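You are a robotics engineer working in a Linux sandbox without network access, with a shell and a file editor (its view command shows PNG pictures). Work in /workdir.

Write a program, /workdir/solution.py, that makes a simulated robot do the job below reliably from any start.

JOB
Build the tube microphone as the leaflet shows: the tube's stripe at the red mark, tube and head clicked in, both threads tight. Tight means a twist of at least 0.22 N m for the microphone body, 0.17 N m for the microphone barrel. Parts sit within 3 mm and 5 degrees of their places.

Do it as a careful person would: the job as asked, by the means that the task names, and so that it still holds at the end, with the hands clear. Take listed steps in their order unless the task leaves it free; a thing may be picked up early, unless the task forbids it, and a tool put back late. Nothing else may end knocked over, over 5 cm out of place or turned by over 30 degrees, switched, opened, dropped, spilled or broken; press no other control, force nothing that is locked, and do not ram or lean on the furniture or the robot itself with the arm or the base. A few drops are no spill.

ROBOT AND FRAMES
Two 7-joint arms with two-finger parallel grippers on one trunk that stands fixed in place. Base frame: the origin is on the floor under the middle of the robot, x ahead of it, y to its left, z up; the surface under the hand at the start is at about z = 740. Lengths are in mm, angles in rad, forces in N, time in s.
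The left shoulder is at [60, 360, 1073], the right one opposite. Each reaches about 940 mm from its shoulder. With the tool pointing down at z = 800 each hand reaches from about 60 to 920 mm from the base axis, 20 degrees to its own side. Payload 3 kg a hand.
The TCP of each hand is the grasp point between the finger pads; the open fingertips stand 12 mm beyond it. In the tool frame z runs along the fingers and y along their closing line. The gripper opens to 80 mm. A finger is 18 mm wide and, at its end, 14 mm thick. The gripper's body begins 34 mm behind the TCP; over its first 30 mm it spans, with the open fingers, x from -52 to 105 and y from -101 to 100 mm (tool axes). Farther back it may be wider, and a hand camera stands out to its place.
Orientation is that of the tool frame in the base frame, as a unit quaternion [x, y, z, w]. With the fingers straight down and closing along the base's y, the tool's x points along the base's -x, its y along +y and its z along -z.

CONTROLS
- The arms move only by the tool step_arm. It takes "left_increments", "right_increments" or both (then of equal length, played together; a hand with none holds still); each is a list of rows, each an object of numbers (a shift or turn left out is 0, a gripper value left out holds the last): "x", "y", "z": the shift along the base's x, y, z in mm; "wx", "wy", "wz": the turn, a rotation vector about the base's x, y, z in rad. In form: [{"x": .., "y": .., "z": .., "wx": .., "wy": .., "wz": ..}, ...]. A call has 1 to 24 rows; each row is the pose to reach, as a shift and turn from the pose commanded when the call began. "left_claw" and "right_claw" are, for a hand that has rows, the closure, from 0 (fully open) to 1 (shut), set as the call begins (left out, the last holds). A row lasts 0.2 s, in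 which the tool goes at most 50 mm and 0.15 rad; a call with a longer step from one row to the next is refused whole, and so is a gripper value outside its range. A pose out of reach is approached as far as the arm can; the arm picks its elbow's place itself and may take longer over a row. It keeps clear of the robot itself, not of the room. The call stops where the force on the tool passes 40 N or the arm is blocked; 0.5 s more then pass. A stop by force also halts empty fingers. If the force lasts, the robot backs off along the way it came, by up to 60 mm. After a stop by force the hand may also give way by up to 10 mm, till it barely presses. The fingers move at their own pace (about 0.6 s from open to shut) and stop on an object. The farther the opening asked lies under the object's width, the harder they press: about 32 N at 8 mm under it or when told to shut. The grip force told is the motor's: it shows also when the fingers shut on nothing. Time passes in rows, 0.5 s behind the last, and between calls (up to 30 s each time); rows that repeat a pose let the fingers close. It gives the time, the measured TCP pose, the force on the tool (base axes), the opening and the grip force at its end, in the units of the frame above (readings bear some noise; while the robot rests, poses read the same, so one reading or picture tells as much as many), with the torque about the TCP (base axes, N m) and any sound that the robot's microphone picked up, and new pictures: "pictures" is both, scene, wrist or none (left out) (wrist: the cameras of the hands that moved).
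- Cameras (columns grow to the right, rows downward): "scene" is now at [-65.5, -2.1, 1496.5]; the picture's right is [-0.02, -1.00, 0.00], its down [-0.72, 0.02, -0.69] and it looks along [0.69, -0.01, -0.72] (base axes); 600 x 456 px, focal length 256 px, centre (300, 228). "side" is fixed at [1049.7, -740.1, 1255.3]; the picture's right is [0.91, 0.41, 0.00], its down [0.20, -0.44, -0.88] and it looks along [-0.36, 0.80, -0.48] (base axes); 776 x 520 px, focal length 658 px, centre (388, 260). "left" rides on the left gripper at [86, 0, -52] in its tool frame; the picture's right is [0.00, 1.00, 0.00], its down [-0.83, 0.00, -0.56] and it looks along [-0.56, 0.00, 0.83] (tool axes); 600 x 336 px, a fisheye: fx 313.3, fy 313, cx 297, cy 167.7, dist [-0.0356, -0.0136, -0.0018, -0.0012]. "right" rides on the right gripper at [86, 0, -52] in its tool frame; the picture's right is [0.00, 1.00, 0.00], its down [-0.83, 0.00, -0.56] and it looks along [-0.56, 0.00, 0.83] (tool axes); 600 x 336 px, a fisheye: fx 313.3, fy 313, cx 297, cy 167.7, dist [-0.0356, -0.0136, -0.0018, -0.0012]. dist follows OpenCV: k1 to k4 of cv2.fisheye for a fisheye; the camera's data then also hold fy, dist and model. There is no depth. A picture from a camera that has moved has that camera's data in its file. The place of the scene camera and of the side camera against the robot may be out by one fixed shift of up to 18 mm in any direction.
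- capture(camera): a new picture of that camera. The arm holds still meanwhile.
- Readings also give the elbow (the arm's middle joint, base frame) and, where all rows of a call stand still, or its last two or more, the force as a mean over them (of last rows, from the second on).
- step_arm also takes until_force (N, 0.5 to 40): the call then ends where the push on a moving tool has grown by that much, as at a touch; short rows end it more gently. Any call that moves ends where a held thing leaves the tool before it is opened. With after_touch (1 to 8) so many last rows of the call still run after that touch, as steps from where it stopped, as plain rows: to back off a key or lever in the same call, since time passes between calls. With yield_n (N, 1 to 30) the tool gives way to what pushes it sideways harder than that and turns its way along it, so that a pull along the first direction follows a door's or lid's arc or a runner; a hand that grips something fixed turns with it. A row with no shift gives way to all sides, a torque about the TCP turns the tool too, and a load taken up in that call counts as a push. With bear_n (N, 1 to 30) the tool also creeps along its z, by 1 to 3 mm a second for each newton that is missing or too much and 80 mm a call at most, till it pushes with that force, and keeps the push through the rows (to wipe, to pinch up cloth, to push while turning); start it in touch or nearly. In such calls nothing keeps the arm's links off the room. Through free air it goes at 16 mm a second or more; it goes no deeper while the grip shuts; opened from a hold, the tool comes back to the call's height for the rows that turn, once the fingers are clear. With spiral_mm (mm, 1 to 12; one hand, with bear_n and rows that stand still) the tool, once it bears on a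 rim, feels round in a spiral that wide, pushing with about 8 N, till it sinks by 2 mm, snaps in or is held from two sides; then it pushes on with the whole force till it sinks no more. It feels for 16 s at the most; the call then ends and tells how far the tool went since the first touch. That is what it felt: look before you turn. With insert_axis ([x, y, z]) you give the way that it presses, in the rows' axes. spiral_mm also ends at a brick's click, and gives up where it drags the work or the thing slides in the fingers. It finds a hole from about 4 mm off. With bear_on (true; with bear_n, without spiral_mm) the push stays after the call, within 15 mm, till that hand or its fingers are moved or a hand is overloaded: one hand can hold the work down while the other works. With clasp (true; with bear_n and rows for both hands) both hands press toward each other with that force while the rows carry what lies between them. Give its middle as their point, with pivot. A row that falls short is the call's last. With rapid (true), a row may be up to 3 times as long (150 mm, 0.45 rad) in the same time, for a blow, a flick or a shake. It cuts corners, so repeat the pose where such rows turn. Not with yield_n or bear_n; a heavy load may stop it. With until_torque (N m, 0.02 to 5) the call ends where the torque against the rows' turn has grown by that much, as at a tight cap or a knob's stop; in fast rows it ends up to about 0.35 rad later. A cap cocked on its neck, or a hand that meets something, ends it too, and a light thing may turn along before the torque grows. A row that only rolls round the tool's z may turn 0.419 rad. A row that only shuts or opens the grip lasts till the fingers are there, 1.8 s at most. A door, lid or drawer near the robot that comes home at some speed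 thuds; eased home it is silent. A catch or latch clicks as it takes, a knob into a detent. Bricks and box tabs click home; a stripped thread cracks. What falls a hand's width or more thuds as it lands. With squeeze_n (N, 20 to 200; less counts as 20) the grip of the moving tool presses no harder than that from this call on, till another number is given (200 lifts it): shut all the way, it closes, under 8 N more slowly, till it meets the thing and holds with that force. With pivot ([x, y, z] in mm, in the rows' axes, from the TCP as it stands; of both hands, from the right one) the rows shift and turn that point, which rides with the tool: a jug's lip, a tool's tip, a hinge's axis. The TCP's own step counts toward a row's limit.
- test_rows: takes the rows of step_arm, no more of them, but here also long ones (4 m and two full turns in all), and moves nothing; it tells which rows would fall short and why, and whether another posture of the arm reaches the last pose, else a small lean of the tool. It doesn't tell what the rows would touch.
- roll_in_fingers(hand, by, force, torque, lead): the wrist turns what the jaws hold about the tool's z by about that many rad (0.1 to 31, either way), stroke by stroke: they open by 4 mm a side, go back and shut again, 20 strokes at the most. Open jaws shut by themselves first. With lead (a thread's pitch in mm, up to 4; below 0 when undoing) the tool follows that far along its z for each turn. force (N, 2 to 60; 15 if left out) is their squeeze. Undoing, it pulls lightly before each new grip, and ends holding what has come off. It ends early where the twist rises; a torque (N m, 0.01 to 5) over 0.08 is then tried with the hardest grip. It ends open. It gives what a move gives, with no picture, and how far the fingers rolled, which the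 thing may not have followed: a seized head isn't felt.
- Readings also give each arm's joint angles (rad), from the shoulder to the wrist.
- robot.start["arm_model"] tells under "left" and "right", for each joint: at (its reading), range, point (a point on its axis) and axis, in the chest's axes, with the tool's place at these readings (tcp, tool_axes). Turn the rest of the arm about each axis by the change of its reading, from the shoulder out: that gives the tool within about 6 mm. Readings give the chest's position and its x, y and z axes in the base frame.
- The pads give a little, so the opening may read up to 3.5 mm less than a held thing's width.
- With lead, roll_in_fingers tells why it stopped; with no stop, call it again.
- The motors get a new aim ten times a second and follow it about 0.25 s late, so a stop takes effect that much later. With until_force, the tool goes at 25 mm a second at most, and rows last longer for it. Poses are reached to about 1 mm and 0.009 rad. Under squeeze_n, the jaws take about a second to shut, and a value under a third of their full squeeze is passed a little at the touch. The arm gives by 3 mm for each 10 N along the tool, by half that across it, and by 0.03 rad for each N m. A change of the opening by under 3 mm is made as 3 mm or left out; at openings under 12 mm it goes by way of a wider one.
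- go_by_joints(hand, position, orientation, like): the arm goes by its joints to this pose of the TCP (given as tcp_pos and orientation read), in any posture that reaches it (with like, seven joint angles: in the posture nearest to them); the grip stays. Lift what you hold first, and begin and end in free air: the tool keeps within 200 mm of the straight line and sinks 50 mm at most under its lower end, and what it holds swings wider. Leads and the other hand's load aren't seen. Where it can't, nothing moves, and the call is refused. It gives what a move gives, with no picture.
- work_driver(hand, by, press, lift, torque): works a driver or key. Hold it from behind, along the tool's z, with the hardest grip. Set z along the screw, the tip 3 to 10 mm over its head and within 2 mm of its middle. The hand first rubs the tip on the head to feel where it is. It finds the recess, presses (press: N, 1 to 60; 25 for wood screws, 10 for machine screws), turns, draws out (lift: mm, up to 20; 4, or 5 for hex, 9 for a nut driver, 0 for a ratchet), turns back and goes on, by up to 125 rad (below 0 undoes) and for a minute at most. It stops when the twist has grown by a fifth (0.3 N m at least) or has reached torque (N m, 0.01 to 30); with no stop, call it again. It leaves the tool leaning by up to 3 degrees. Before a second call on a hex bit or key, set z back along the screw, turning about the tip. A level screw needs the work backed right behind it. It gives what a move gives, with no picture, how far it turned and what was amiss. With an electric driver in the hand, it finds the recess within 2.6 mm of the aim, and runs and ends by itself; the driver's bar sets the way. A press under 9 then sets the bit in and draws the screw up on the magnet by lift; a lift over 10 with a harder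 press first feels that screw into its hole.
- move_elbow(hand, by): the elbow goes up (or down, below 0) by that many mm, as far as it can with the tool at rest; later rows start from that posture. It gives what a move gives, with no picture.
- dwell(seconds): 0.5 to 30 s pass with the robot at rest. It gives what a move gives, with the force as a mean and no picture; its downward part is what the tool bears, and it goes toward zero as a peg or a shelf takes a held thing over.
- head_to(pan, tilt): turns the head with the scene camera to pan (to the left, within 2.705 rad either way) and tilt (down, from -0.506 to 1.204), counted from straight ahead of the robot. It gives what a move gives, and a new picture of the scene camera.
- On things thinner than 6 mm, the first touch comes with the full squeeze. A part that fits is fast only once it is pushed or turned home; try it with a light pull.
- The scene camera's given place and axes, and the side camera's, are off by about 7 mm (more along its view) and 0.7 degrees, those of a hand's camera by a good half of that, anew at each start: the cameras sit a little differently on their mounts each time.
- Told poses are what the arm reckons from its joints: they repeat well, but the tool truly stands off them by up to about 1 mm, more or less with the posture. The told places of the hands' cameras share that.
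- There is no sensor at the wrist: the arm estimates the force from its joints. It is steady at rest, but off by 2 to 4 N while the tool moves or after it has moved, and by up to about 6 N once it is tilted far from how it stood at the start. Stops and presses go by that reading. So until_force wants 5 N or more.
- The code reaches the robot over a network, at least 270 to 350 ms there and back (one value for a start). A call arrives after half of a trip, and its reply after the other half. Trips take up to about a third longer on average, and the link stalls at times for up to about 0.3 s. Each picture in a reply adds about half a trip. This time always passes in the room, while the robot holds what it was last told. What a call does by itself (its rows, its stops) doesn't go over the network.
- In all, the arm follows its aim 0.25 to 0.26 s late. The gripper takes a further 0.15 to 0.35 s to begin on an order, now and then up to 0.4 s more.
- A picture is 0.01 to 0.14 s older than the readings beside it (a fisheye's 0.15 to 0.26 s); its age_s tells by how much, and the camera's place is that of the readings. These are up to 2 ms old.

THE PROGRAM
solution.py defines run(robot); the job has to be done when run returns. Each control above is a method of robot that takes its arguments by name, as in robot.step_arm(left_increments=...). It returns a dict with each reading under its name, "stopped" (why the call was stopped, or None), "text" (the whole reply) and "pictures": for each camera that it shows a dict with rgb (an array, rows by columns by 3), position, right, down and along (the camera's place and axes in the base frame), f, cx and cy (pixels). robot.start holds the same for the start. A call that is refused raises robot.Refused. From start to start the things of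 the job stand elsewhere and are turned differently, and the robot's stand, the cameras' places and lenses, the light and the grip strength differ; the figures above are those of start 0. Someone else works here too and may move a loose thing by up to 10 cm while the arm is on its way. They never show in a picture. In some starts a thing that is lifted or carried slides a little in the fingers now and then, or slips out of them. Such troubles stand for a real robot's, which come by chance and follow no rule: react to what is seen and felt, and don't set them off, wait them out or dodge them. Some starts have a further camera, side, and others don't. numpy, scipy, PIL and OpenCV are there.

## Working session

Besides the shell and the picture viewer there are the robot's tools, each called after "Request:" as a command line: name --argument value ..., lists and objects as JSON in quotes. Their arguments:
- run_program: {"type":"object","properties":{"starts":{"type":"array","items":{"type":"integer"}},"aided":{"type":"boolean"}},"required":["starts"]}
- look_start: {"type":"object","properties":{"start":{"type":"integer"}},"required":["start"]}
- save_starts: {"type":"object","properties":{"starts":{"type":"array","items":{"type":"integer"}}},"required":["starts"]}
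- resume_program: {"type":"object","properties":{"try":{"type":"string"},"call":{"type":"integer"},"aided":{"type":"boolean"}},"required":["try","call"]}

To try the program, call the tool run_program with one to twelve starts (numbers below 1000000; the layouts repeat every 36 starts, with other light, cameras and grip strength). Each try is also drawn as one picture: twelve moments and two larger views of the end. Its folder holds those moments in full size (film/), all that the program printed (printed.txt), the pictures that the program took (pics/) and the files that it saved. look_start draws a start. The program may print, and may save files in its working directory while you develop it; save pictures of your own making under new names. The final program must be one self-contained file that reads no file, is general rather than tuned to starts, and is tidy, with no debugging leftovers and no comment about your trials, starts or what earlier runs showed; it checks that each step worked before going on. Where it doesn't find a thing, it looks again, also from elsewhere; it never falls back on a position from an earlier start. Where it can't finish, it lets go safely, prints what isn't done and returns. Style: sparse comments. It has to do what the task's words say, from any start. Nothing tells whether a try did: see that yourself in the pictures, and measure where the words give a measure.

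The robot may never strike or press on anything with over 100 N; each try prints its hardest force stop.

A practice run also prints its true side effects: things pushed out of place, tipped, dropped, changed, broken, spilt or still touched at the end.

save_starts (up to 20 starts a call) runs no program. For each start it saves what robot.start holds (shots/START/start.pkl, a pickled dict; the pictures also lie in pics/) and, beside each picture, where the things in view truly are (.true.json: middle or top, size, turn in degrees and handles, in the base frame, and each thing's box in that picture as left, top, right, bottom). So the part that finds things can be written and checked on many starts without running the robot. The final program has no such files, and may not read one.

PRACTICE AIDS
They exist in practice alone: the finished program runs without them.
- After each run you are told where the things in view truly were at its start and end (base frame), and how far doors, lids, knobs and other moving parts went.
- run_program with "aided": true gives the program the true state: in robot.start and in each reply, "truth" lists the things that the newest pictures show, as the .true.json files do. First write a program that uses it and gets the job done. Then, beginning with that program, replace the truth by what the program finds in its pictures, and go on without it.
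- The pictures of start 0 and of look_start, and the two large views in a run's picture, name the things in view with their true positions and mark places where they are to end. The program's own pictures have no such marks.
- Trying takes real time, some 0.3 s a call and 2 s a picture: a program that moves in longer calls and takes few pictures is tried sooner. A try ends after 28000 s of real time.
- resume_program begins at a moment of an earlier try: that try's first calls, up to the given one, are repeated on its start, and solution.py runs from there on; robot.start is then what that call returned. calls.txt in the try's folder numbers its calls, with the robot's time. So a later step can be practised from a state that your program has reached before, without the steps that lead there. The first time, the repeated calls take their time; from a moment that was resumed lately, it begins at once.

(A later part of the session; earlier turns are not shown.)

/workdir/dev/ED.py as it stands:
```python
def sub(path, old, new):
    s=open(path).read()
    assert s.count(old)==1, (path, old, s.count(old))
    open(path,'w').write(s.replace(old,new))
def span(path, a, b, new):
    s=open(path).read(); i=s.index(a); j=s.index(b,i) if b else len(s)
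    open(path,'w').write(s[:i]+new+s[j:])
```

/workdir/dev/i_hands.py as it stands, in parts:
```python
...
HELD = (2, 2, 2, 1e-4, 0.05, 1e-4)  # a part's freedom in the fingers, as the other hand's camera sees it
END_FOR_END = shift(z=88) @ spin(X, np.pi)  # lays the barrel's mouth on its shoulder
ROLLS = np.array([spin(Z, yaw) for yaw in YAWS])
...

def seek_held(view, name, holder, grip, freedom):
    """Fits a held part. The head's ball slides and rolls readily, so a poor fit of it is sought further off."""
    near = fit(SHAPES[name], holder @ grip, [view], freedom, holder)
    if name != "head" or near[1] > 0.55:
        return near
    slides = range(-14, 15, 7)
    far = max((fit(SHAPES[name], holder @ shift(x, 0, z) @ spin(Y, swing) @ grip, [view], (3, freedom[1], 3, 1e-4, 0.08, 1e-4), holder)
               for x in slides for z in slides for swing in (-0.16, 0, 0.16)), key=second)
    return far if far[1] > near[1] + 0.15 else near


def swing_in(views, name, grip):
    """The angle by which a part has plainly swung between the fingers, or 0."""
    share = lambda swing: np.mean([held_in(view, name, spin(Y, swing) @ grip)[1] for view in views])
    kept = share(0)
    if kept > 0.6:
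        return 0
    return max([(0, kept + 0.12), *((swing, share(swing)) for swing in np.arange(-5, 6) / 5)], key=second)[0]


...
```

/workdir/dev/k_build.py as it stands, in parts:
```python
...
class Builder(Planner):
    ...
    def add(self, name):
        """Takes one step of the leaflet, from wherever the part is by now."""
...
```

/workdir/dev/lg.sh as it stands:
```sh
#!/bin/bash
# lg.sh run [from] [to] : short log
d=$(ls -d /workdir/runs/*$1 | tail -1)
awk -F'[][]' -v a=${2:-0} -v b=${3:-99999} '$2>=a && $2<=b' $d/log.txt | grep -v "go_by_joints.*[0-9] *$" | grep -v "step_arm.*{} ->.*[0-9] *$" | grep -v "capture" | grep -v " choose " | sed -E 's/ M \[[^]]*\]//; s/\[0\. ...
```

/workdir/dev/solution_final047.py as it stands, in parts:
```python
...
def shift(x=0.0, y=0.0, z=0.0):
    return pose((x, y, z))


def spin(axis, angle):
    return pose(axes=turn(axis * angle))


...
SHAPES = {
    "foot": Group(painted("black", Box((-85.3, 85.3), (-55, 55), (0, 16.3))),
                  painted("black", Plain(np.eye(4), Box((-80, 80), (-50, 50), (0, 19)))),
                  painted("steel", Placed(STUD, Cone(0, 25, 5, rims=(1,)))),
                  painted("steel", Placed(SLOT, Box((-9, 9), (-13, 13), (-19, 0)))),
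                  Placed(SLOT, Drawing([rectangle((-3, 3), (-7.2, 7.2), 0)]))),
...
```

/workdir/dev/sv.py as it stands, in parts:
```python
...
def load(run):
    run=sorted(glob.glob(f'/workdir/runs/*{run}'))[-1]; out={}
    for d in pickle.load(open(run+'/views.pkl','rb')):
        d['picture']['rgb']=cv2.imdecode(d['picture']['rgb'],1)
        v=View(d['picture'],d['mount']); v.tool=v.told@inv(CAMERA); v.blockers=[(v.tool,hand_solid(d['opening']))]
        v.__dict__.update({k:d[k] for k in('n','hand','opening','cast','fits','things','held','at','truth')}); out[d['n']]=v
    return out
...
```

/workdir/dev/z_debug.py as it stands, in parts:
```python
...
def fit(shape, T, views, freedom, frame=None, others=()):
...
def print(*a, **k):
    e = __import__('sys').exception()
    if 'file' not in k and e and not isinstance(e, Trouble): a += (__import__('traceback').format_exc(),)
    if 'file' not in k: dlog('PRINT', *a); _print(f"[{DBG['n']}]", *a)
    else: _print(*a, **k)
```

```bash
cd /workdir/dev; python3 - <<'E'
import pickle,numpy as np
np.set_printoptions(precision=0,suppress=True)
R=pickle.load(open('/tmp/v1.pkl','rb'))+pickle.load(open('/tmp/v2.pkl','rb'))
print(len(R))
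print('--- slides')
seen=set()
for r in R:
    if r['prior'][0]>5.5 and (r['run'],r['name']) not in seen:
        seen.add((r['run'],r['name']))
        print(r['run'],r['n'],r['name'],int(r['end']),'prior',r['prior'],r['off'],r['offtool'],'s',round(r['s'],2),r['e'],'->',round(r.get('s2',0),2),r.get('e2'))
print('--- switches')
for r in R:
    if 's2' in r and r['s2']>r['s']+0.12:
        print(r['run'],r['n'],r['name'],int(r['end']),round(r['s'],2),r['e'],'prior',r['prior'],'->',round(r['s2'],2),r['e2'])
E
```

```text
2644
--- slides
041_start254 154 tube 0 prior (30.4, -66) [  2.  -7. -30.] [16.  2. 26.] s 0.44 (38.3, -66) -> 0.38 (21.7, -66)
043_start232 275 barrel 0 prior (16.1, -90) [  6.   8. -13.] [16.  1.  2.] s 0.42 (15.3, -90) -> 0.41 (15.4, -90)
043_start240 417 ring 1 prior (5.8, -8) [ 1.  1. -6.] [ 1. -0.  6.] s 0.28 (2.0, -8) -> 0.31 (4.0, -8)
043_start248 258 tube 0 prior (10.1, 44) [ -0. -10.   2.] [ -2.   0. -10.] s 0.34 (12.0, 44) -> 0.38 (11.1, 44)
046_start294 161 tube 1 prior (6.0, -1) [-1. -6. -1.] [-3.  1.  5.] s 0.74 (4.4, -1) -> 0 None
046_start294 216 ring 1 prior (5.9, -1) [-1. -1. -6.] [-0.  1.  6.] s 0.54 (2.0, -1) -> 0.56 (2.3, -1)
046_start294 405 shield 1 prior (14.7, -1) [ -1.  -2. -15.] [-0.  2. 15.] s 0.36 (13.0, -1) -> 0.42 (19.1, -1)
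055_start339 274 washer 1 prior (5.9, 0) [ 1. -4.  5.] [ 4. -0. -5.] s 0.79 (5.8, 0) -> 0 None
057_start303 198 body 1 prior (13.0, 0) [  0.   1. -13.] [ 1.  1. 13.] s 0.42 (7.9, 0) -> 0.78 (1.2, 0)
058_start336 313 head 1 prior (6.5, -10) [-4.  5. -0.] [ 5. -2. -4.] s 0.44 (8.1, -10) -> 0.44 (10.3, -10)
058_start341 206 ring 1 prior (5.8, -1) [-0. -2. -5.] [-2.  0.  5.] s 0.35 (0.9, -1) -> 0.35 (1.3, -1)
059_start352 457 shield 1 prior (18.6, 0) [  1.  -0. -19.] [ 0.  1. 19.] s 0.2 (16.5, 0) -> 0.4 (1.2, 0)
--- switches
040_start231 306 tube 0 0.0 (2.0, -1) prior (2.0, -1) -> 0.64 (12.6, -1)
040_start232 275 tube 0 0.51 (1.7, 0) prior (1.0, 0) -> 0.65 (2.7, 0)
040_start240 163 tube 1 0.34 (1.9, -1) prior (1.5, -1) -> 0.53 (4.0, -1)
040_start240 191 tube 1 0.39 (2.0, -1) prior (2.0, -1) -> 0.56 (4.1, -1)
040_start240 193 tube 1 0.43 (2.3, -1) prior (2.3, -1) -> 0.63 (2.9, -1)
040_start246 464 tube 0 0.0 (1.4, -3) prior (1.4, -3) -> 0.68 (10.3, -3)
040_start246 503 tube 1 0.52 (2.1, 1) prior (2.1, 1) -> 0.66 (4.1, 1)
041_start254 183 tube 0 0.34 (42.7, -67) prior (39.1, -67) -> 0.57 (35.9, -67)
041_start254 211 tube 0 0.46 (3.6, 0) prior (1.5, 0) -> 0.61 (5.2, 0)
041_start254 277 ring 1 0.35 (1.8, 0) prior (1.3, 0) -> 0.48 (5.0, 0)
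041_start257 183 ring 1 0.4 (1.4, 0) prior (1.1, 0) -> 0.54 (1.1, 0)
041_start258 151 tube 1 0.5 (2.5, -1) prior (2.8, -1) -> 0.62 (1.5, -1)
041_start258 153 tube 1 0.42 (1.1, 0) prior (1.7, 0) -> 0.58 (4.3, 0)
041_start259 115 tube 0 0.49 (3.0, -2) prior (2.2, -2) -> 0.65 (3.5, -2)
041_start259 160 tube 1 0.45 (1.8, 0) prior (1.6, 0) -> 0.7 (1.5, 0)
041_start260 154 tube 1 0.51 (2.2, 0) prior (2.0, 0) -> 0.71 (2.6, 0)
041_start260 156 tube 1 0.52 (0.9, 0) prior (1.8, 0) -> 0.67 (1.0, 0)
041_start260 282 head 0 0.49 (2.0, -4) prior (1.4, -4) -> 0.62 (3.2, -4)
041_start263 128 tube 1 0.5 (1.0, 0) prior (2.2, 0) -> 0.68 (4.0, 0)
041_start265 151 tube 1 0.48 (2.7, 0) prior (3.1, 0) -> 0.79 (1.6, 0)
041_start265 153 tube 1 0.42 (2.8, 0) prior (2.3, 0) -> 0.7 (3.4, 0)
041_start265 155 tube 1 0.54 (5.3, 0) prior (3.3, 0) -> 0.68 (2.8, 0)
041_start270 164 tube 1 0.55 (2.2, -1) prior (2.5, -1) -> 0.7 (0.7, -1)
041_start270 166 tube 1 0.53 (2.1, 0) prior (2.0, 0) -> 0.76 (2.3, 0)
041_start270 168 tube 1 0.44 (0.9, -1) prior (1.6, -1) -> 0.65 (1.4, -1)
043_start268 169 tube 0 0.48 (2.1, -1) prior (0.7, -1) -> 0.65 (4.0, -1)
043_start268 450 shield 0 0.5 (2.5, 0) prior (2.0, 0) -> 0.66 (4.0, 0)
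043_start280 204 ring 1 0.3 (2.7, -1) prior (0.2, -1) -> 0.44 (1.6, -1)
043_start286 206 tube 1 0.46 (1.8, -1) prior (2.2, -1) -> 0.64 (5.2, -1)
046_start293 151 tube 1 0.47 (2.1, 0) prior (2.8, 0) -> 0.62 (2.6, 0)
046_start294 187 tube 1 0.51 (3.6, 0) prior (3.0, 0) -> 0.66 (3.1, 0)
046_start294 189 tube 1 0.51 (4.5, 0) prior (4.3, 0) -> 0.75 (3.8, 0)
046_start295 157 tube 1 0.5 (2.3, 0) prior (1.9, 0) -> 0.63 (1.1, 0)
046_start296 190 tube 1 0.47 (3.0, 0) prior (2.4, 0) -> 0.62 (6.0, 0)
046_start299 159 tube 1 0.4 (2.1, -1) prior (1.8, -1) -> 0.67 (1.8, -1)
046_start299 163 tube 1 0.49 (4.4, -1) prior (4.3, -1) -> 0.62 (1.3, -1)
046_start299 246 ring 1 0.47 (1.0, 0) prior (5.4, 0) -> 0.62 (1.6, 0)
055_start317 252 tube 1 0.45 (2.5, 0) prior (2.0, 0) -> 0.65 (2.1, 0)
057_start303 198 body 1 0.42 (7.9, 0) prior (13.0, 0) -> 0.78 (1.2, 0)
057_start303 235 tube 0 0.0 (1.8, 0) prior (1.8, 0) -> 0.91 (18.5, 0)
057_start322 135 tube 0 0.44 (2.1, 0) prior (2.2, 0) -> 0.62 (5.1, 0)
057_start328 418 head 1 0.45 (1.4, -1) prior (1.0, -1) -> 0.65 (5.0, -1)
057_start329 209 tube 1 0.41 (3.0, -1) prior (3.0, -1) -> 0.65 (5.2, -1)
057_start329 211 tube 1 0.46 (2.9, -1) prior (2.6, -1) -> 0.67 (5.6, -1)
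057_start330 148 tube 1 0.46 (1.1, 0) prior (2.0, 0) -> 0.71 (4.4, 0)
057_start330 150 tube 1 0.34 (1.2, 0) prior (1.2, 0) -> 0.64 (4.3, 0)
057_start330 152 tube 1 0.31 (1.2, 0) prior (1.2, 0) -> 0.75 (5.4, 0)
057_start339 233 tube 0 0.0 (1.6, 0) prior (1.6, 0) -> 0.62 (20.0, 0)
057_start5 132 tube 1 0.49 (0.8, 1) prior (1.9, 1) -> 0.64 (4.1, 1)
057_start5 189 ring 1 0.28 (3.1, -1) prior (0.5, -1) -> 0.42 (6.5, -1)
057_start5 191 ring 1 0.28 (3.4, 0) prior (0.4, 0) -> 0.41 (6.6, 0)
058_start332 184 tube 1 0.46 (1.6, -3) prior (2.2, -3) -> 0.65 (4.5, -3)
058_start334 132 tube 1 0.5 (1.4, -2) prior (0.7, -2) -> 0.64 (2.4, -2)
058_start334 159 tube 1 0.49 (2.3, -1) prior (2.1, -1) -> 0.67 (6.5, -1)
058_start334 161 tube 1 0.35 (2.1, -1) prior (2.2, -1) -> 0.66 (6.5, -1)
058_start335 140 tube 0 0.37 (2.6, -2) prior (2.0, -2) -> 0.63 (4.0, -2)
058_start337 122 tube 1 0.45 (1.9, -3) prior (1.0, -3) -> 0.61 (4.5, -3)
058_start338 196 tube 1 0.53 (1.3, -1) prior (1.2, -1) -> 0.66 (3.3, -1)
058_start340 238 ring 1 0.31 (4.3, 0) prior (1.2, 0) -> 0.43 (7.6, 0)
059_start346 156 tube 0 0.52 (1.9, 0) prior (0.9, 0) -> 0.66 (2.9, 0)
059_start347 203 ring 1 0.28 (4.0, 0) prior (0.6, 0) -> 0.41 (13.5, 0)
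059_start347 205 ring 1 0.25 (4.0, 0) prior (0.7, 0) -> 0.39 (11.0, 0)
059_start348 285 tube 1 0.43 (1.8, 0) prior (1.6, 0) -> 0.73 (1.8, 0)
059_start348 490 shield 0 0.35 (0.9, 0) prior (1.2, 0) -> 0.51 (5.4, 0)
059_start349 159 tube 1 0.52 (1.0, 0) prior (2.6, 0) -> 0.68 (2.1, 0)
059_start350 166 tube 1 0.36 (3.6, -1) prior (3.1, -1) -> 0.59 (3.0, -1)
059_start351 235 tube 1 0.37 (2.3, -1) prior (2.3, -1) -> 0.65 (5.9, -1)
059_start352 126 tube 1 0.51 (2.3, -2) prior (1.3, -2) -> 0.67 (4.9, -2)
059_start352 457 shield 1 0.2 (16.5, 0) prior (18.6, 0) -> 0.4 (1.2, 0)
059_start352 459 shield 1 0.32 (17.8, 0) prior (18.9, 0) -> 0.58 (1.9, 0)
059_start352 461 shield 1 0.28 (17.6, 0) prior (18.8, 0) -> 0.46 (0.8, 0)
059_start352 471 shield 1 0.19 (15.6, -1) prior (17.1, -1) -> 0.46 (2.5, -1)
059_start352 473 shield 1 0.48 (15.0, -1) prior (16.8, -1) -> 0.71 (1.6, -1)
059_start352 475 shield 1 0.45 (14.6, -1) prior (15.3, -1) -> 0.75 (2.3, -1)
059_start352 489 shield 1 0.11 (15.9, -2) prior (15.6, -2) -> 0.27 (7.3, -2)
059_start353 197 tube 1 0.44 (1.6, -1) prior (1.5, -1) -> 0.71 (4.2, -1)
```

```bash
cd /workdir/dev; python3 - <<'E'
from ED import *
span('i_hands.py','def seek_held(','def swing_in(','''def seek_held(view, name, holder, grip, freedom):
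    """Fits a held part. Where the fit is poor, the part is sought as far as it may have slid."""
    T, share = fit(SHAPES[name], holder @ grip, [view], freedom, holder)
    if share > 0.55 or name not in SLIDES:
        return T, share
    freedom = (3, freedom[1], 3, 1e-4, 0.08, 1e-4) if name == "head" else freedom
    far = max((fit(SHAPES[name], holder @ slide @ grip, [view], freedom, holder) for slide in SLIDES[name]), key=second)
    return far if far[1] > share + 0.16 else (T, share)


''')
sub('i_hands.py','''END_FOR_END = ''','''# How parts may shift in the fingers: they slide down, and the head's ball also rolls.
SLIDES = {name: [shift(z=z) for z in (6, 11, 16, 21)] for name in ("body", "barrel", "shield")}
SLIDES["head"] = [shift(x, 0, z) @ spin(Y, swing) for x in range(-14, 15, 7) for z in range(-14, 15, 7) for swing in (-0.16, 0, 0.16)]
END_FOR_END = ''')
E
cat ED.py; sed -n 1,75p i_hands.py
```

```text
def sub(path, old, new):
    s=open(path).read()
    assert s.count(old)==1, (path, old, s.count(old))
    open(path,'w').write(s.replace(old,new))
def span(path, a, b, new):
    s=open(path).read(); i=s.index(a); j=s.index(b,i) if b else len(s)
    open(path,'w').write(s[:i]+new+s[j:])


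# ---------------------------------------------------------------- taking and passing parts

# Height of the grasp point on a part, and the width there: from its top end, and from its side.
END_GRIP = {"washer": (14.5, 43), "body": (20, 52), "tube": (38, 27), "ring": (14, 39), "barrel": (76, 52),
            "head": (1, 50), "shield": (212, 10)}
SIDE_GRIP = {"tube": (8, 33), "barrel": (26, 52), "head": (-32, 23), "shield": (104, 12.6)}
SPARE_GRIPS = {"tube": ((8, 33), (28, 27), (40, 27)), "barrel": ((20, 52), (50, 52), (72, 52)),
               "body": ((8, 52), (20, 52), (42, 40))}
THREADS = ("body", "barrel")
PLAY = 16
HELD = (2, 2, 2, 1e-4, 0.05, 1e-4)  # a part's freedom in the fingers, as the other hand's camera sees it
# How parts may shift in the fingers: they slide down, and the head's ball also rolls.
SLIDES = {name: [shift(z=z) for z in (6, 11, 16, 21)] for name in ("body", "barrel", "shield")}
SLIDES["head"] = [shift(x, 0, z) @ spin(Y, swing) for x in range(-14, 15, 7) for z in range(-14, 15, 7) for swing in (-0.16, 0, 0.16)]
END_FOR_END = shift(z=88) @ spin(X, np.pi)  # lays the barrel's mouth on its shoulder
ROLLS = np.array([spin(Z, yaw) for yaw in YAWS])
Grasp = namedtuple("Grasp", "pose width cost")
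Choice = namedtuple("Choice", "hand grasp opening posture")


def end_grasps(name, leans=(0,)):
    height, width = END_GRIP[name]
    return [Grasp(grasp(height + min(8 * abs(lean), 3) * (height < 15), yaw, lean), width, 1.5 * abs(lean))
            for yaw in (YAWS[6::12] if name == "shield" else YAWS) for lean in {*leans, *np.negative(leans)}]


def side_grasps(name, leans=(0, -0.15, 0.15, 0.3, 0.5)):
    height, width = SIDE_GRIP[name]
    yaws, backs = (YAWS[::12], (6, 9)) if name == "shield" else (YAWS, (0, 5))
    return [Grasp(grasp(height, yaw, -np.pi / 2 - lean) @ shift(z=-back), width, abs(lean) + back / 10)
            for yaw in yaws for lean in leans for back in backs]


def any_grasps(name, T):
    """Grasps that will do to bring a part to a better place, or to turn it over."""
    leans, tilt = np.arange(-9, 10) / 8, between(T[:3, 2], Z)
    over = lambda height, yaws, rolls, width: [
        Grasp(inv(T) @ shift(*put(T, height * Z)) @ grasp(0, yaw, lean) @ spin(X, roll), width, abs(lean))
        for yaw in yaws for lean in leans[1::2] for roll in rolls]
    if name == "head":
        return over(0, YAWS, (-0.25, 0, 0.25), 50)
    if name not in SPARE_GRIPS:
        return end_grasps(name, leans[1::2])
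    grasps = [Grasp(grasp(height, yaw, flip * tilt + lean) @ shift(z=-3), width, abs(lean))
              for height, width in SPARE_GRIPS[name] for yaw in YAWS for lean in leans
              for flip in ((1,) if abs(T[2, 2]) > 0.9 else (-1, 1))]
    if name == "tube":
        grasps += over(22, bearing(T[:, 2]) + np.array([-0.5, 0.5]) * np.pi, (0,), 71)
    return grasps


def from_above(tool, steep):
    return tool[2, 2] < -steep and abs(tool[2, 1]) < 0.55


def laid_down(name, G, width):
    """The most usual way in which a part held at G can be put on the table, and its rank. None if there is none."""
    balls = hand_balls(min(width + PLAY, 80))
    for rank, rest in enumerate(RESTS[name]):
        rests = rest @ (ROLLS if name in ROUND else ROLLS[::12])
        tools = rests @ G
        free = (tools[:, 2, :3] @ balls[:, :3].T + tools[:, 2, 3:] - balls[:, 3]).min(1) > 0
        if free.any():
            return rests[free][tools[free, 2, 2].argmin()], rank
    return None, None


def held_in(view, name, grip):
    return fit(SHAPES[name], view.holder @ grip, [view], HELD, view.holder)


def seek_held(view, name, holder, grip, freedom):
    """Fits a held part. Where the fit is poor, the part is sought as far as it may have slid."""
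```

```bash
cd /workdir/dev; W=220 ./lg.sh 059_start352 150 300 | grep -v "genexpr" | grep -v "fit group" | grep -v " best "; echo ------; W=220 ./lg.sh 059_start344 265 296 | grep -v "genexpr" | grep -v "fit group"
```

```text
[152] fit tube seek_held 0.54 at [667.46 -80.79 864.27] moved [-0.4 -0.04 0.64] [ 0. 0. -0.]
[152] check_load left tube at [ 1.37 0.33 36. ] z [ 0.02 -0. -1. ] TRUE tube [668.0, -82.0, 886.0] yaw 96.0 tilt 1 z [850.0, 922.0]
[152] sight_work [639.47 -66.71 739.91] hd 153 tilt 0 TRUE foot [642.0, -67.0, 762.0] yaw 153.0 tilt 0 z [740.0, 785.0]
[154] fit tube seek_held 0.63 at [666.12 -82.04 846.65] moved [-0.15 -0.04 1.01] [ 0. -0. -0.]
[154] check_load left tube at [ 1.23 0.33 37.02] z [ 0.02 -0. -1. ] TRUE tube [666.0, -83.0, 869.0] yaw 96.0 tilt 1 z [833.0, 905.0]
[154] sight_work [639.25 -66.84 739.84] hd 153 tilt 0 TRUE foot [642.0, -67.0, 762.0] yaw 153.0 tilt 0 z [740.0, 785.0]
[156] fit tube seek_held 0.65 at [666.45 -80.62 839.62] moved [-0.24 0.01 0.45] [-0. -0. -0.]
[156] check_load left tube at [ 1.01 0.27 37.47] z [ 0.02 -0. -1. ] TRUE tube [666.0, -82.0, 863.0] yaw 96.0 tilt 1 z [826.0, 899.0]
[156] sight_work [639.15 -66.58 739.73] hd 153 tilt 0 TRUE foot [642.0, -67.0, 762.0] yaw 153.0 tilt 0 z [740.0, 785.0]
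[158] t395 step_arm left [ 0. 0. -21. 0. 0. 0.] {'until_force': 7} -> [667.9 -81.6 871.4] F [-0.1 0.6 0. ] w 25.5 32.2 stopped in row 5 (left hand): felt; 
[158] height left tube 12.4
[159] t397 step_arm left [ -0.09 0.82 -14.4 -0. -0. 0.01] {'until_force': 10} -> [668.3 -81.1 871. ] F [ 0.4 0.6 -0.2] w 25.5 31.4 stopped in row 6 (left hand): felt; 
[159] height left tube 12.0
[160] t400 step_arm left [ -0.49 0.32 -14. -0. -0. 0.01] {'until_force': 10} -> [669.5 -80. 859.1] F [4.2 3.3 0.8] w 25.5 31.9 
[160] height left tube 0.1
[160] height left tube 0.1
[161] t404 step_arm left [ 0. 0. -13.7 0. 0. 0. ] {'until_force': 24} -> [670.4 -79.6 857.4] F [-0.6 7.9 21.1] w 25.5 32.7 heard: snap
[162] t407 step_arm left {'left_claw': 0.48} -> [670.6 -79.6 857.4] F [ 0.3 0.9 -0.8] w 41.6 0.1 
[164] sight_work [639.34 -67.21 739.75] hd 153 tilt 0 TRUE foot [642.0, -67.0, 762.0] yaw 153.0 tilt 0 z [740.0, 785.0]
[164] stands_at tube -0.1 TRUE tube [668.0, -81.0, 843.0] yaw 97.0 tilt 0 z [807.0, 879.0]
[164] DONE tube True TRUE tube [668.0, -81.0, 843.0] yaw 97.0 tilt 0 z [807.0, 879.0]
[164] CHECKPOINT ring
[167] t417 step_arm right {'right_claw': 0.31} -> [ 399.7 -520. 1129.9] F [-1.5 0.5 0.5] w 54.9 0.0 
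[171] spot ring True [534.2 88.94 740. ] hd -0 tilt 0
[174] spot ring True [533.97 88.68 740. ] hd 0 tilt 0
[178] t432 step_arm right [ -0. -0. -25. 0. 0. 0.] {'until_force': 12} -> [535.1 89. 753.8] F [-1.1 1.6 1.8] w 54.9 0.1 
[179] t434 step_arm right {'right_claw': 0.58} -> [535.1 89. 754.2] F [-1. 1.7 1.5] w 28.3 14.0 stopped in row 2 (right hand): the held thing left the tool; 
[180] t436 step_arm right [-1.21 0.32 -0.24 0. -0. -0. ] {'right_claw': 0.58} -> [533.7 88.8 754.3] F [-0.5 1.6 1.6] w 32.5 2.7 
[181] PRINT Trouble with the ring: the ring has slipped out of the fingers.
[212] t496 step_arm right {'right_claw': 0.31} -> [ 685. -335.3 1069.9] F [1.1 1.6 1.2] w 55.6 0.0 
[217] spot ring True [532.83 88.73 740. ] hd 0 tilt 0
[220] spot ring True [532.87 88.62 740. ] hd 0 tilt 0
[224] t511 step_arm right [ -0. -0. -25. 0. 0. 0.] {'until_force': 12} -> [532.6 88.8 753.6] F [-0.6 -0.4 2.2] w 55.6 0.0 
[225] t513 step_arm right {'right_claw': 0.58} -> [532.9 88.5 754. ] F [-0.8 0.8 1. ] w 28.3 15.4 stopped in row 2 (right hand): the held thing left the tool; 
[226] t515 step_arm right [-0.06 0.71 0.03 -0. -0. -0. ] {'right_claw': 0.58} -> [533.2 88.6 754.4] F [-1.2 0.8 0.6] w 34.6 4.8 
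[227] t517 step_arm right [ 0. 0. 25. 0. 0. 0.] {} -> [532.5 89.3 779.2] F [-1.6 1. 0.1] w 28.3 15.3 stopped in row 3 (right hand): the held thing left the tool; 
[227] PRINT Trouble with the ring: the ring has slipped out of the fingers.
[258] t577 step_arm left {'left_claw': 0.31} -> [ 400.4 520. 1130. ] F [1.1 1.6 0.1] w 54.6 0.2 
[263] spot ring True [532.29 90.99 740. ] hd 0 tilt 0
[266] spot ring True [531.89 90.6 740. ] hd 0 tilt 0
[270] t595 step_arm left [ -0. -0. -25. 0. 0. 0.] {'until_force': 12} -> [533.1 91.2 753.7] F [ 0.7 1.1 -0.8] w 54.6 0.0 
[271] t597 step_arm left {'left_claw': 0.58} -> [533. 91.1 754.1] F [ 0.7 1.2 -0.9] w 28.3 14.8 stopped in row 2 (left hand): the held thing left the tool; 
[272] t599 step_arm left [-0.42 -0.75 -0.42 -0. 0. -0. ] {'left_claw': 0.58} -> [533. 90. 753.2] F [ 1. 1.3 -0.9] w 34.6 4.2 
[278] fit ring seek_held 0.43 at [664.59 -80.51 908.55] moved [-2.18 0.01 0.38] [-0. 0. 0.]
[278] check_load left ring at [-0. -0. 14.] z [-0. -0. -1.] TRUE ring [667.0, -82.0, 916.0] yaw -88.0 tilt 0 z [910.0, 922.0]
[278] sight_work [640.41 -66.44 739.78] hd 153 tilt 0 TRUE foot [642.0, -67.0, 762.0] yaw 153.0 tilt 0 z [740.0, 785.0]
[280] fit ring seek_held 0.41 at [666.41 -79.5 890.92] moved [-1.98 0.03 0.1 ] [-0. -0. 0.]
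[280] check_load left ring at [-0. -0. 14.] z [-0. -0. -1.] TRUE ring [669.0, -80.0, 898.0] yaw -88.0 tilt 0 z [892.0, 904.0]
[280] sight_work [639.76 -66.29 739.72] hd 153 tilt 0 TRUE foot [642.0, -67.0, 762.0] yaw 153.0 tilt 0 z [740.0, 785.0]
[282] fit ring seek_held 0.44 at [666.11 -79.42 884.21] moved [-1.58 0.02 -0.22] [-0. -0. 0.]
[282] check_load left ring at [-0. -0. 14.] z [-0. -0. -1.] TRUE ring [668.0, -80.0, 891.0] yaw -88.0 tilt 0 z [885.0, 897.0]
[282] sight_work [639.67 -66.21 739.74] hd 153 tilt 0 TRUE foot [642.0, -67.0, 762.0] yaw 153.0 tilt 0 z [740.0, 785.0]
[284] t620 step_arm left [ 0. 0. -17. 0. 0. 0.] {'until_force': 7} -> [668.3 -79.9 880.6] F [ 0.7 -0.2 0.5] w 37.4 21.1 
[284] height left ring 29.9
[285] t621 step_arm left {'left_claw': 0.37} -> [668.3 -79.9 880.5] F [ 0.5 -0.1 0.6] w 50.8 0.0 
[287] sight_work [640.05 -65.83 739.88] hd 153 tilt 0 TRUE foot [642.0, -67.0, 762.0] yaw 153.0 tilt 0 z [740.0, 785.0]
[287] stands_at ring 6.5 TRUE ring [668.0, -81.0, 844.0] yaw -88.0 tilt 0 z [838.0, 850.0]
[287] PRINT Trouble with the ring: the ring doesn't sit in its place.
------
[267] t595 step_arm left [ -0. -0. -25. 0. 0. 0.] {'until_force': 12} -> [515.9 331.6 754.2] F [-0.1 0.7 1.9] w 55.5 0.1 
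[268] t597 step_arm left {'left_claw': 0.58} -> [516. 331.7 754.5] F [0. 0.6 1.6] w 27.8 14.3 stopped in row 2 (left hand): the held thing left the tool; 
[269] t598 step_arm left [-0.73 0.39 -0.93 0. -0. -0. ] {'left_claw': 0.58} -> [515. 332.5 754. ] F [ 0.8 -0.3 3. ] w 34.2 3.3 
[275] fit ring seek_held 0.44 at [756.72 120.93 911.88] moved [-0.99 -0.01 -0.18] [-0. -0. 0.]
[275] check_load left ring at [-0. -0. 14.] z [-0. -0. -1.] TRUE ring [758.0, 120.0, 918.0] yaw -165.0 tilt 0 z [911.0, 924.0]
[275] sight_work [736.78 140.45 739.86] hd 138 tilt 0 TRUE foot [737.0, 140.0, 762.0] yaw 137.0 tilt 0 z [740.0, 785.0]
[277] fit ring seek_held 0.45 at [757.61 120.74 894.08] moved [-0.8 -0.02 -0.26] [ 0. -0. 0.]
[277] check_load left ring at [-0. -0. 14.] z [-0. -0. -1.] TRUE ring [759.0, 120.0, 900.0] yaw -165.0 tilt 1 z [893.0, 906.0]
[277] sight_work [736.65 140.6 739.85] hd 137 tilt 0 TRUE foot [737.0, 140.0, 762.0] yaw 137.0 tilt 0 z [740.0, 785.0]
[279] fit ring seek_held 0.50 at [757.71 120.2 887.42] moved [-1.03 -0.07 -0.09] [ 0. -0. 0.]
[279] check_load left ring at [-0. -0. 14.] z [-0. -0. -1.] TRUE ring [759.0, 120.0, 893.0] yaw -165.0 tilt 1 z [887.0, 899.0]
[279] sight_work [736.66 140.31 739.98] hd 138 tilt 0 TRUE foot [737.0, 140.0, 762.0] yaw 137.0 tilt 0 z [740.0, 785.0]
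[281] t616 step_arm left [ 0. 0. -17. 0. 0. 0.] {'until_force': 7} -> [759.7 119.7 883.7] F [0.7 0.4 1.6] w 37.2 18.2 
[281] height left ring 29.2
[282] t617 step_arm left {'left_claw': 0.37} -> [759.7 119.8 883.8] F [0.6 0.4 1.7] w 50.2 0.1 
[284] sight_work [736.9 140.63 739.92] hd 138 tilt 0 TRUE foot [737.0, 140.0, 762.0] yaw 137.0 tilt 0 z [740.0, 785.0]
[284] stands_at ring 5.5 TRUE ring [759.0, 119.0, 844.0] yaw -166.0 tilt 0 z [838.0, 850.0]
[284] PRINT Trouble with the ring: the ring doesn't sit in its place.
[286] sight_work [736.77 140.95 739.79] hd 137 tilt 0 TRUE foot [737.0, 140.0, 762.0] yaw 137.0 tilt 0 z [740.0, 785.0]
[286] stands_at ring 2.2 TRUE ring [759.0, 119.0, 844.0] yaw -166.0 tilt 0 z [838.0, 850.0]
[287] t625 step_arm left {'left_claw': 0.61} -> [758.5 120.3 924.4] F [-0.2 -0.2 -0.2] w 31.2 0.0 
[289] sight_work [736.04 141.08 739.78] hd 137 tilt 0 TRUE foot [737.0, 140.0, 762.0] yaw 137.0 tilt 0 z [740.0, 785.0]
[291] t634 step_arm left [ 0.05 0.06 -22. 0. 0. 0. ] {'until_force': 10} -> [758.7 120.2 862.3] F [-0.8 0.3 7. ] w 31.5 0.9 
[293] t638 step_arm left {'left_claw': 0.0} -> [758.1 120.4 913.4] F [1. 0.4 0.6] w 80.0 0.1 
[294] sight_work [736.21 141.08 739.75] hd 137 tilt 0 TRUE foot [737.0, 140.0, 762.0] yaw 137.0 tilt 0 z [740.0, 785.0]
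[294] stands_at ring -0.6 TRUE ring [759.0, 119.0, 844.0] yaw -166.0 tilt 0 z [838.0, 850.0]
[294] DONE ring True TRUE ring [759.0, 119.0, 844.0] yaw -166.0 tilt 0 z [838.0, 850.0]
[294] CHECKPOINT barrel
```

```bash
cd /workdir/dev; sed -n 1,135p g_rig.py; grep -h "PRINT Trouble" ../runs/05[5-9]_*/log.txt | sed -E 's/^\[[0-9]+\] PRINT //; s/stopped in row.*/force stop/' | sort | uniq -c | sort -rn
```

```text
# ---------------------------------------------------------------- planning and moving

TRUNK = Box((-300, 150), (-460, 460), (0, 1150))
SELF = (ARM_BALLS[:, 0] == 4) & (ARM_BALLS[:, 3] < -50)
LET_SLIP = "left the tool"  # a move also ends with these words when the part has only stirred in the fingers


class Rig:
    """The robot with what it knows of the table."""

    def __init__(self, robot):
        self.robot, self.reading = robot, dict(robot.start)
        self.arms = {hand: Arm(hand, robot.start) for hand in HANDS}
        self.mounts = {hand: np.eye(4) for hand in HANDS}
        self.bias = {hand: np.zeros(3) for hand in HANDS}
        self.at = {hand: self.told(hand) for hand in HANDS}
        self.ahead = {hand: self.camera_ahead(hand) for hand in HANDS}
        self.casts = dict.fromkeys(HANDS)
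        self.things, self.built, self.fences = {}, ["foot"], []
        self.held = {}  # hand: (part, its pose in the tool frame)
        self.widths, self.snapped = {}, False
        self.caution = 1.0  # share of the usual berth that the arms keep
        self.random, self.whim = np.random.default_rng(0), 0.0  # whim makes a second try differ from the first

    def call(self, control, **arguments):
        try:
            reply = getattr(self.robot, control)(**arguments)
        except self.robot.Refused as refusal:
            raise Refusal(f"{control} was refused: {refusal}") from None
        self.reading.update(reply)
        sounds = re.findall("snap|pop", " ".join(re.findall("heard:.*", reply["text"])))
        self.snapped = sounds[-1] == "snap" if sounds else self.snapped
        return reply

    def told(self, hand):
        axes = Rotation.from_quat(self.reading[f"{hand}_orientation"]).as_matrix()
        return pose(self.reading[f"{hand}_tcp_pos"] + self.bias[hand], axes)

    def joints(self, hand):
        return np.array(self.reading[f"{hand}_joint angles"])

    def opening(self, hand):
        return self.reading[f"{hand}_grip_width"]

    def camera_ahead(self, hand):
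        """How far along its view a hand's camera is told to stand from its usual place. Under a millimetre is noise."""
        place = put(inv(self.at[hand]), self.reading["pictures"][hand]["position"])
        ahead = (place[2] - CAMERA[2, 3]) / CAMERA[2, 2]
        return ahead * (abs(ahead) > 1)

    def look(self, hand):
        picture = self.call("capture", camera=hand)["pictures"][hand]
        position = picture["position"] - self.ahead[hand] * np.array(picture["along"])
        view = View({**picture, "position": position}, self.mounts[hand])
        self.at[hand] = view.tool = view.told @ inv(CAMERA)
        self.bias[hand] = view.tool[:3, 3] - self.reading[f"{hand}_tcp_pos"]
        view.hand, view.opening, view.cast = hand, self.opening(hand), self.casts[hand]
        view.blockers = [(view.tool, hand_solid(view.opening))]
        return view

    def clearance(self, hand, Q, opening, load=None, floor=TABLE, skip=(), partner=None):
        """Least distance of the arm, the hand and its load from everything else, for each posture."""
        in_hand = hand_balls(opening)
        n, palm, fingers = np.cumsum([len(ARM_BALLS), len(PALM_BALLS), 2 * len(FINGER)])
        if load:
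            name, grip = load
            in_hand = np.vstack([in_hand, np.c_[put(grip, BULK[name][:, :3]), BULK[name][:, 3]]])
        centres, radii = self.arms[hand].balls(Q, in_hand)
        radii[n:palm] += 2
        room = centres[..., 2] - radii - floor
        room[:, palm:] += 1
        room[:, fingers:] += 10
        radii[:n] *= 0.85 + 0.15 * self.caution

        other, things = OTHER[hand], dict(self.things)
        if other in self.held and other not in skip:
            things[self.held[other][0]] = self.at[other] @ self.held[other][1]
        for name, T in things.items():
            if name not in skip:
                near = np.linalg.norm(centres - T[:3, 3], axis=-1) - radii < EXTENT[name] + 30
                found = SHAPES[name].distance(put(inv(T), centres[near])) - self.caution * SLACK.get(name, 0)
                room[near] = np.minimum(room[near], found - np.broadcast_to(radii, near.shape)[near])
        for box in self.fences:
            room = np.minimum(room, box.distance(centres) - radii)

        if other not in skip:
            others, sizes = self.arms[other].balls(self.joints(other) if partner is None else partner, OUTER_BALLS)
            for centre, size in zip(others[0], sizes):
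                if (abs(centre - centres[:, :n]).max(-1) < 330).any():
                    room = np.minimum(room, np.linalg.norm(centres - centre, axis=-1) - radii - size)
        room[:, 9:] = np.minimum(room[:, 9:], TRUNK.distance(centres[:, 9:]) - radii[9:])
        for k in np.flatnonzero(SELF):
            own = np.linalg.norm(centres[:, n:] - centres[:, k, None], axis=-1) - radii[n:] - radii[k]
            room[:, n:] = np.minimum(room[:, n:], own)
        return room.min(1)

    def plan(self, hand, paths, opening, load=None, from_here=False, **options):
        """Rates straight-line paths of the tool, and gives the best posture to begin each in."""
        arm, paths = self.arms[hand], np.array(paths)
        first, index = arm.postures(paths[:, 0])
        if from_here:
            first, index = np.tile(self.joints(hand), (len(paths), 1)), np.arange(len(paths))
        Q, ease, room = first, np.full(len(first), 0.4), np.full(len(first), 20.0)
        for k in range(paths.shape[1]):
            if len(Q):
                Q, reached = arm.solve(paths[index, k], Q, 8)
                ease = np.minimum(ease, arm.ease(Q))
                keep = reached & (ease > 0.03 + 0.03 * self.caution)
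                if keep.any():
                    room[keep] = np.minimum(room[keep], self.clearance(hand, Q[keep], opening, load, **options))
                keep &= room > 0
                first, index, Q, ease, room = (a[keep] for a in (first, index, Q, ease, room))
        merit = (np.sqrt(ease / 0.4) + np.sqrt(room / 20) - 0.1 * abs(first[:, 4])
                 - 0.03 * abs(first - self.joints(hand)).max(1) + self.random.uniform(0, self.whim, len(first)))
        scores, postures = np.full(len(paths), -np.inf), np.zeros((len(paths), 7))
        order = np.argsort(merit)
        scores[index[order]], postures[index[order]] = merit[order], first[order]
        return scores, postures

    def lifts(self, hand, q, room):
        """Postures higher and higher over q, that keep off things and off the end of the arm's reach."""
        arm, chain = self.arms[hand], [q]
        ways = np.vstack([(0, 0, 50), circle(20, 45, 15)[0], circle(45, 35, 35)[0]])
        while len(chain) < 12 and arm.tool(chain[-1])[2, 3] < 1130:
            q = chain[-1]
            straight, _ = arm.solve(np.array([moved(arm.tool(q), way) for way in ways]), [q] * len(ways), 10)
            higher = self.best_lift(arm, q, straight, room)
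            if higher is None:  # near a singular posture, a straight lift swings the whole arm
                higher = self.best_lift(arm, q, self.random.normal(q, 0.07, (200, 7)), room)
            if higher is None:
                break
            chain.append(higher)
        return chain

     12 Trouble with the ring: the ring doesn't sit in its place.
     10 Trouble with the body: the body isn't where it was.
      6 Trouble with the washer: no hand can take the washer.
      6 Trouble with the head: the fingers didn't get hold of the head.
      5 Trouble with the foot: force stop
      4 Trouble with the body: the body has slipped out of the fingers.
      3 Trouble with the washer: the washer isn't where it was.
      3 Trouble with the washer: the foot isn't where it was.
      3 Trouble with the shield: the shield doesn't go on.
      3 Trouble with the foot: the foot isn't where it was.
      2 Trouble with the ring: the ring has slipped out of the fingers.
      2 Trouble with the ring: the ring doesn't go on.
      2 Trouble with the head: the head doesn't click in.
      2 Trouble with the barrel: the barrel has slipped out of the fingers.
      1 Trouble with the washer: the washer doesn't sit in its place.
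      1 Trouble with the washer: the fingers didn't get hold of the foot.
      1 Trouble with the tube: the tube isn't where it was.
      1 Trouble with the tube: the tube has slipped out of the fingers.
      1 Trouble with the tube: the tube doesn't sit in its place.
      1 Trouble with the ring: the fingers didn't get hold of the ring.
```

```bash
cd /workdir/dev; for d in ../runs/05[7-9]_*; do echo $d | sed 's/.*\///' | tr '\n' ' '; grep -h "_claw': 0.58" $d/log.txt | sed -E "s/.* w ([0-9.]+) ([0-9.]+) (stopped)?.*/\1,\2\3/" | tr '\n' ' '; echo; done
```

```text
057_start303 33.2,3.7 33.2,3.6 
057_start322 34.3,3.4 
057_start323 34.2,4.1 
057_start324 33.4,4.2 33.4,4.4 
057_start325 33.5,4.7 33.5,4.1 
057_start326 33.3,4.2 33.2,3.6 
057_start327 33.2,4.5 33.2,4.5 
057_start328 28.1,14.0 34.4,4.0 
057_start329 32.5,4.7 32.5,4.5 
057_start330 34.6,3.8 
057_start339 33.1,4.2 
057_start5 34.8,3.4 
058_start331 34.2,3.5 
058_start332 34.7,2.4 
058_start333 32.0,2.1 33.3,5.4 
058_start334 32.6,6.6 32.6,6.6 
058_start335 33.6,4.3 33.4,4.2 
058_start336 26.9,11.9 33.5,3.1 
058_start337 34.4,3.9 
058_start338 32.8,4.9 32.9,4.7 
058_start340 32.5,5.3 32.5,5.5 
058_start341 28.0,14.2 34.5,3.2 34.2,3.2 38.2,21.2 34.2,3.3 
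058_start342 33.3,3.6 33.3,4.2 38.7,19.1 34.3,3.1 
058_start343 32.1,6.1 32.1,6.1 
059_start336 27.3,11.6 33.9,2.6 
059_start344 27.8,14.3 34.2,3.3 
059_start345 34.3,2.7 
059_start346 34.6,3.5 
059_start347 32.1,6.0 32.4,6.0 
059_start348 33.6,4.0 33.6,4.5 
059_start349 33.5,5.7 33.5,5.1 
059_start350 34.6,2.6 
059_start351 33.3,4.1 33.3,4.6 
059_start352 28.3,14.0 32.5,2.7 28.3,15.4 34.6,4.8 28.3,14.8 34.6,4.2 
059_start353 34.6,3.4 
059_start354 33.5,4.5 33.5,4.6 
```

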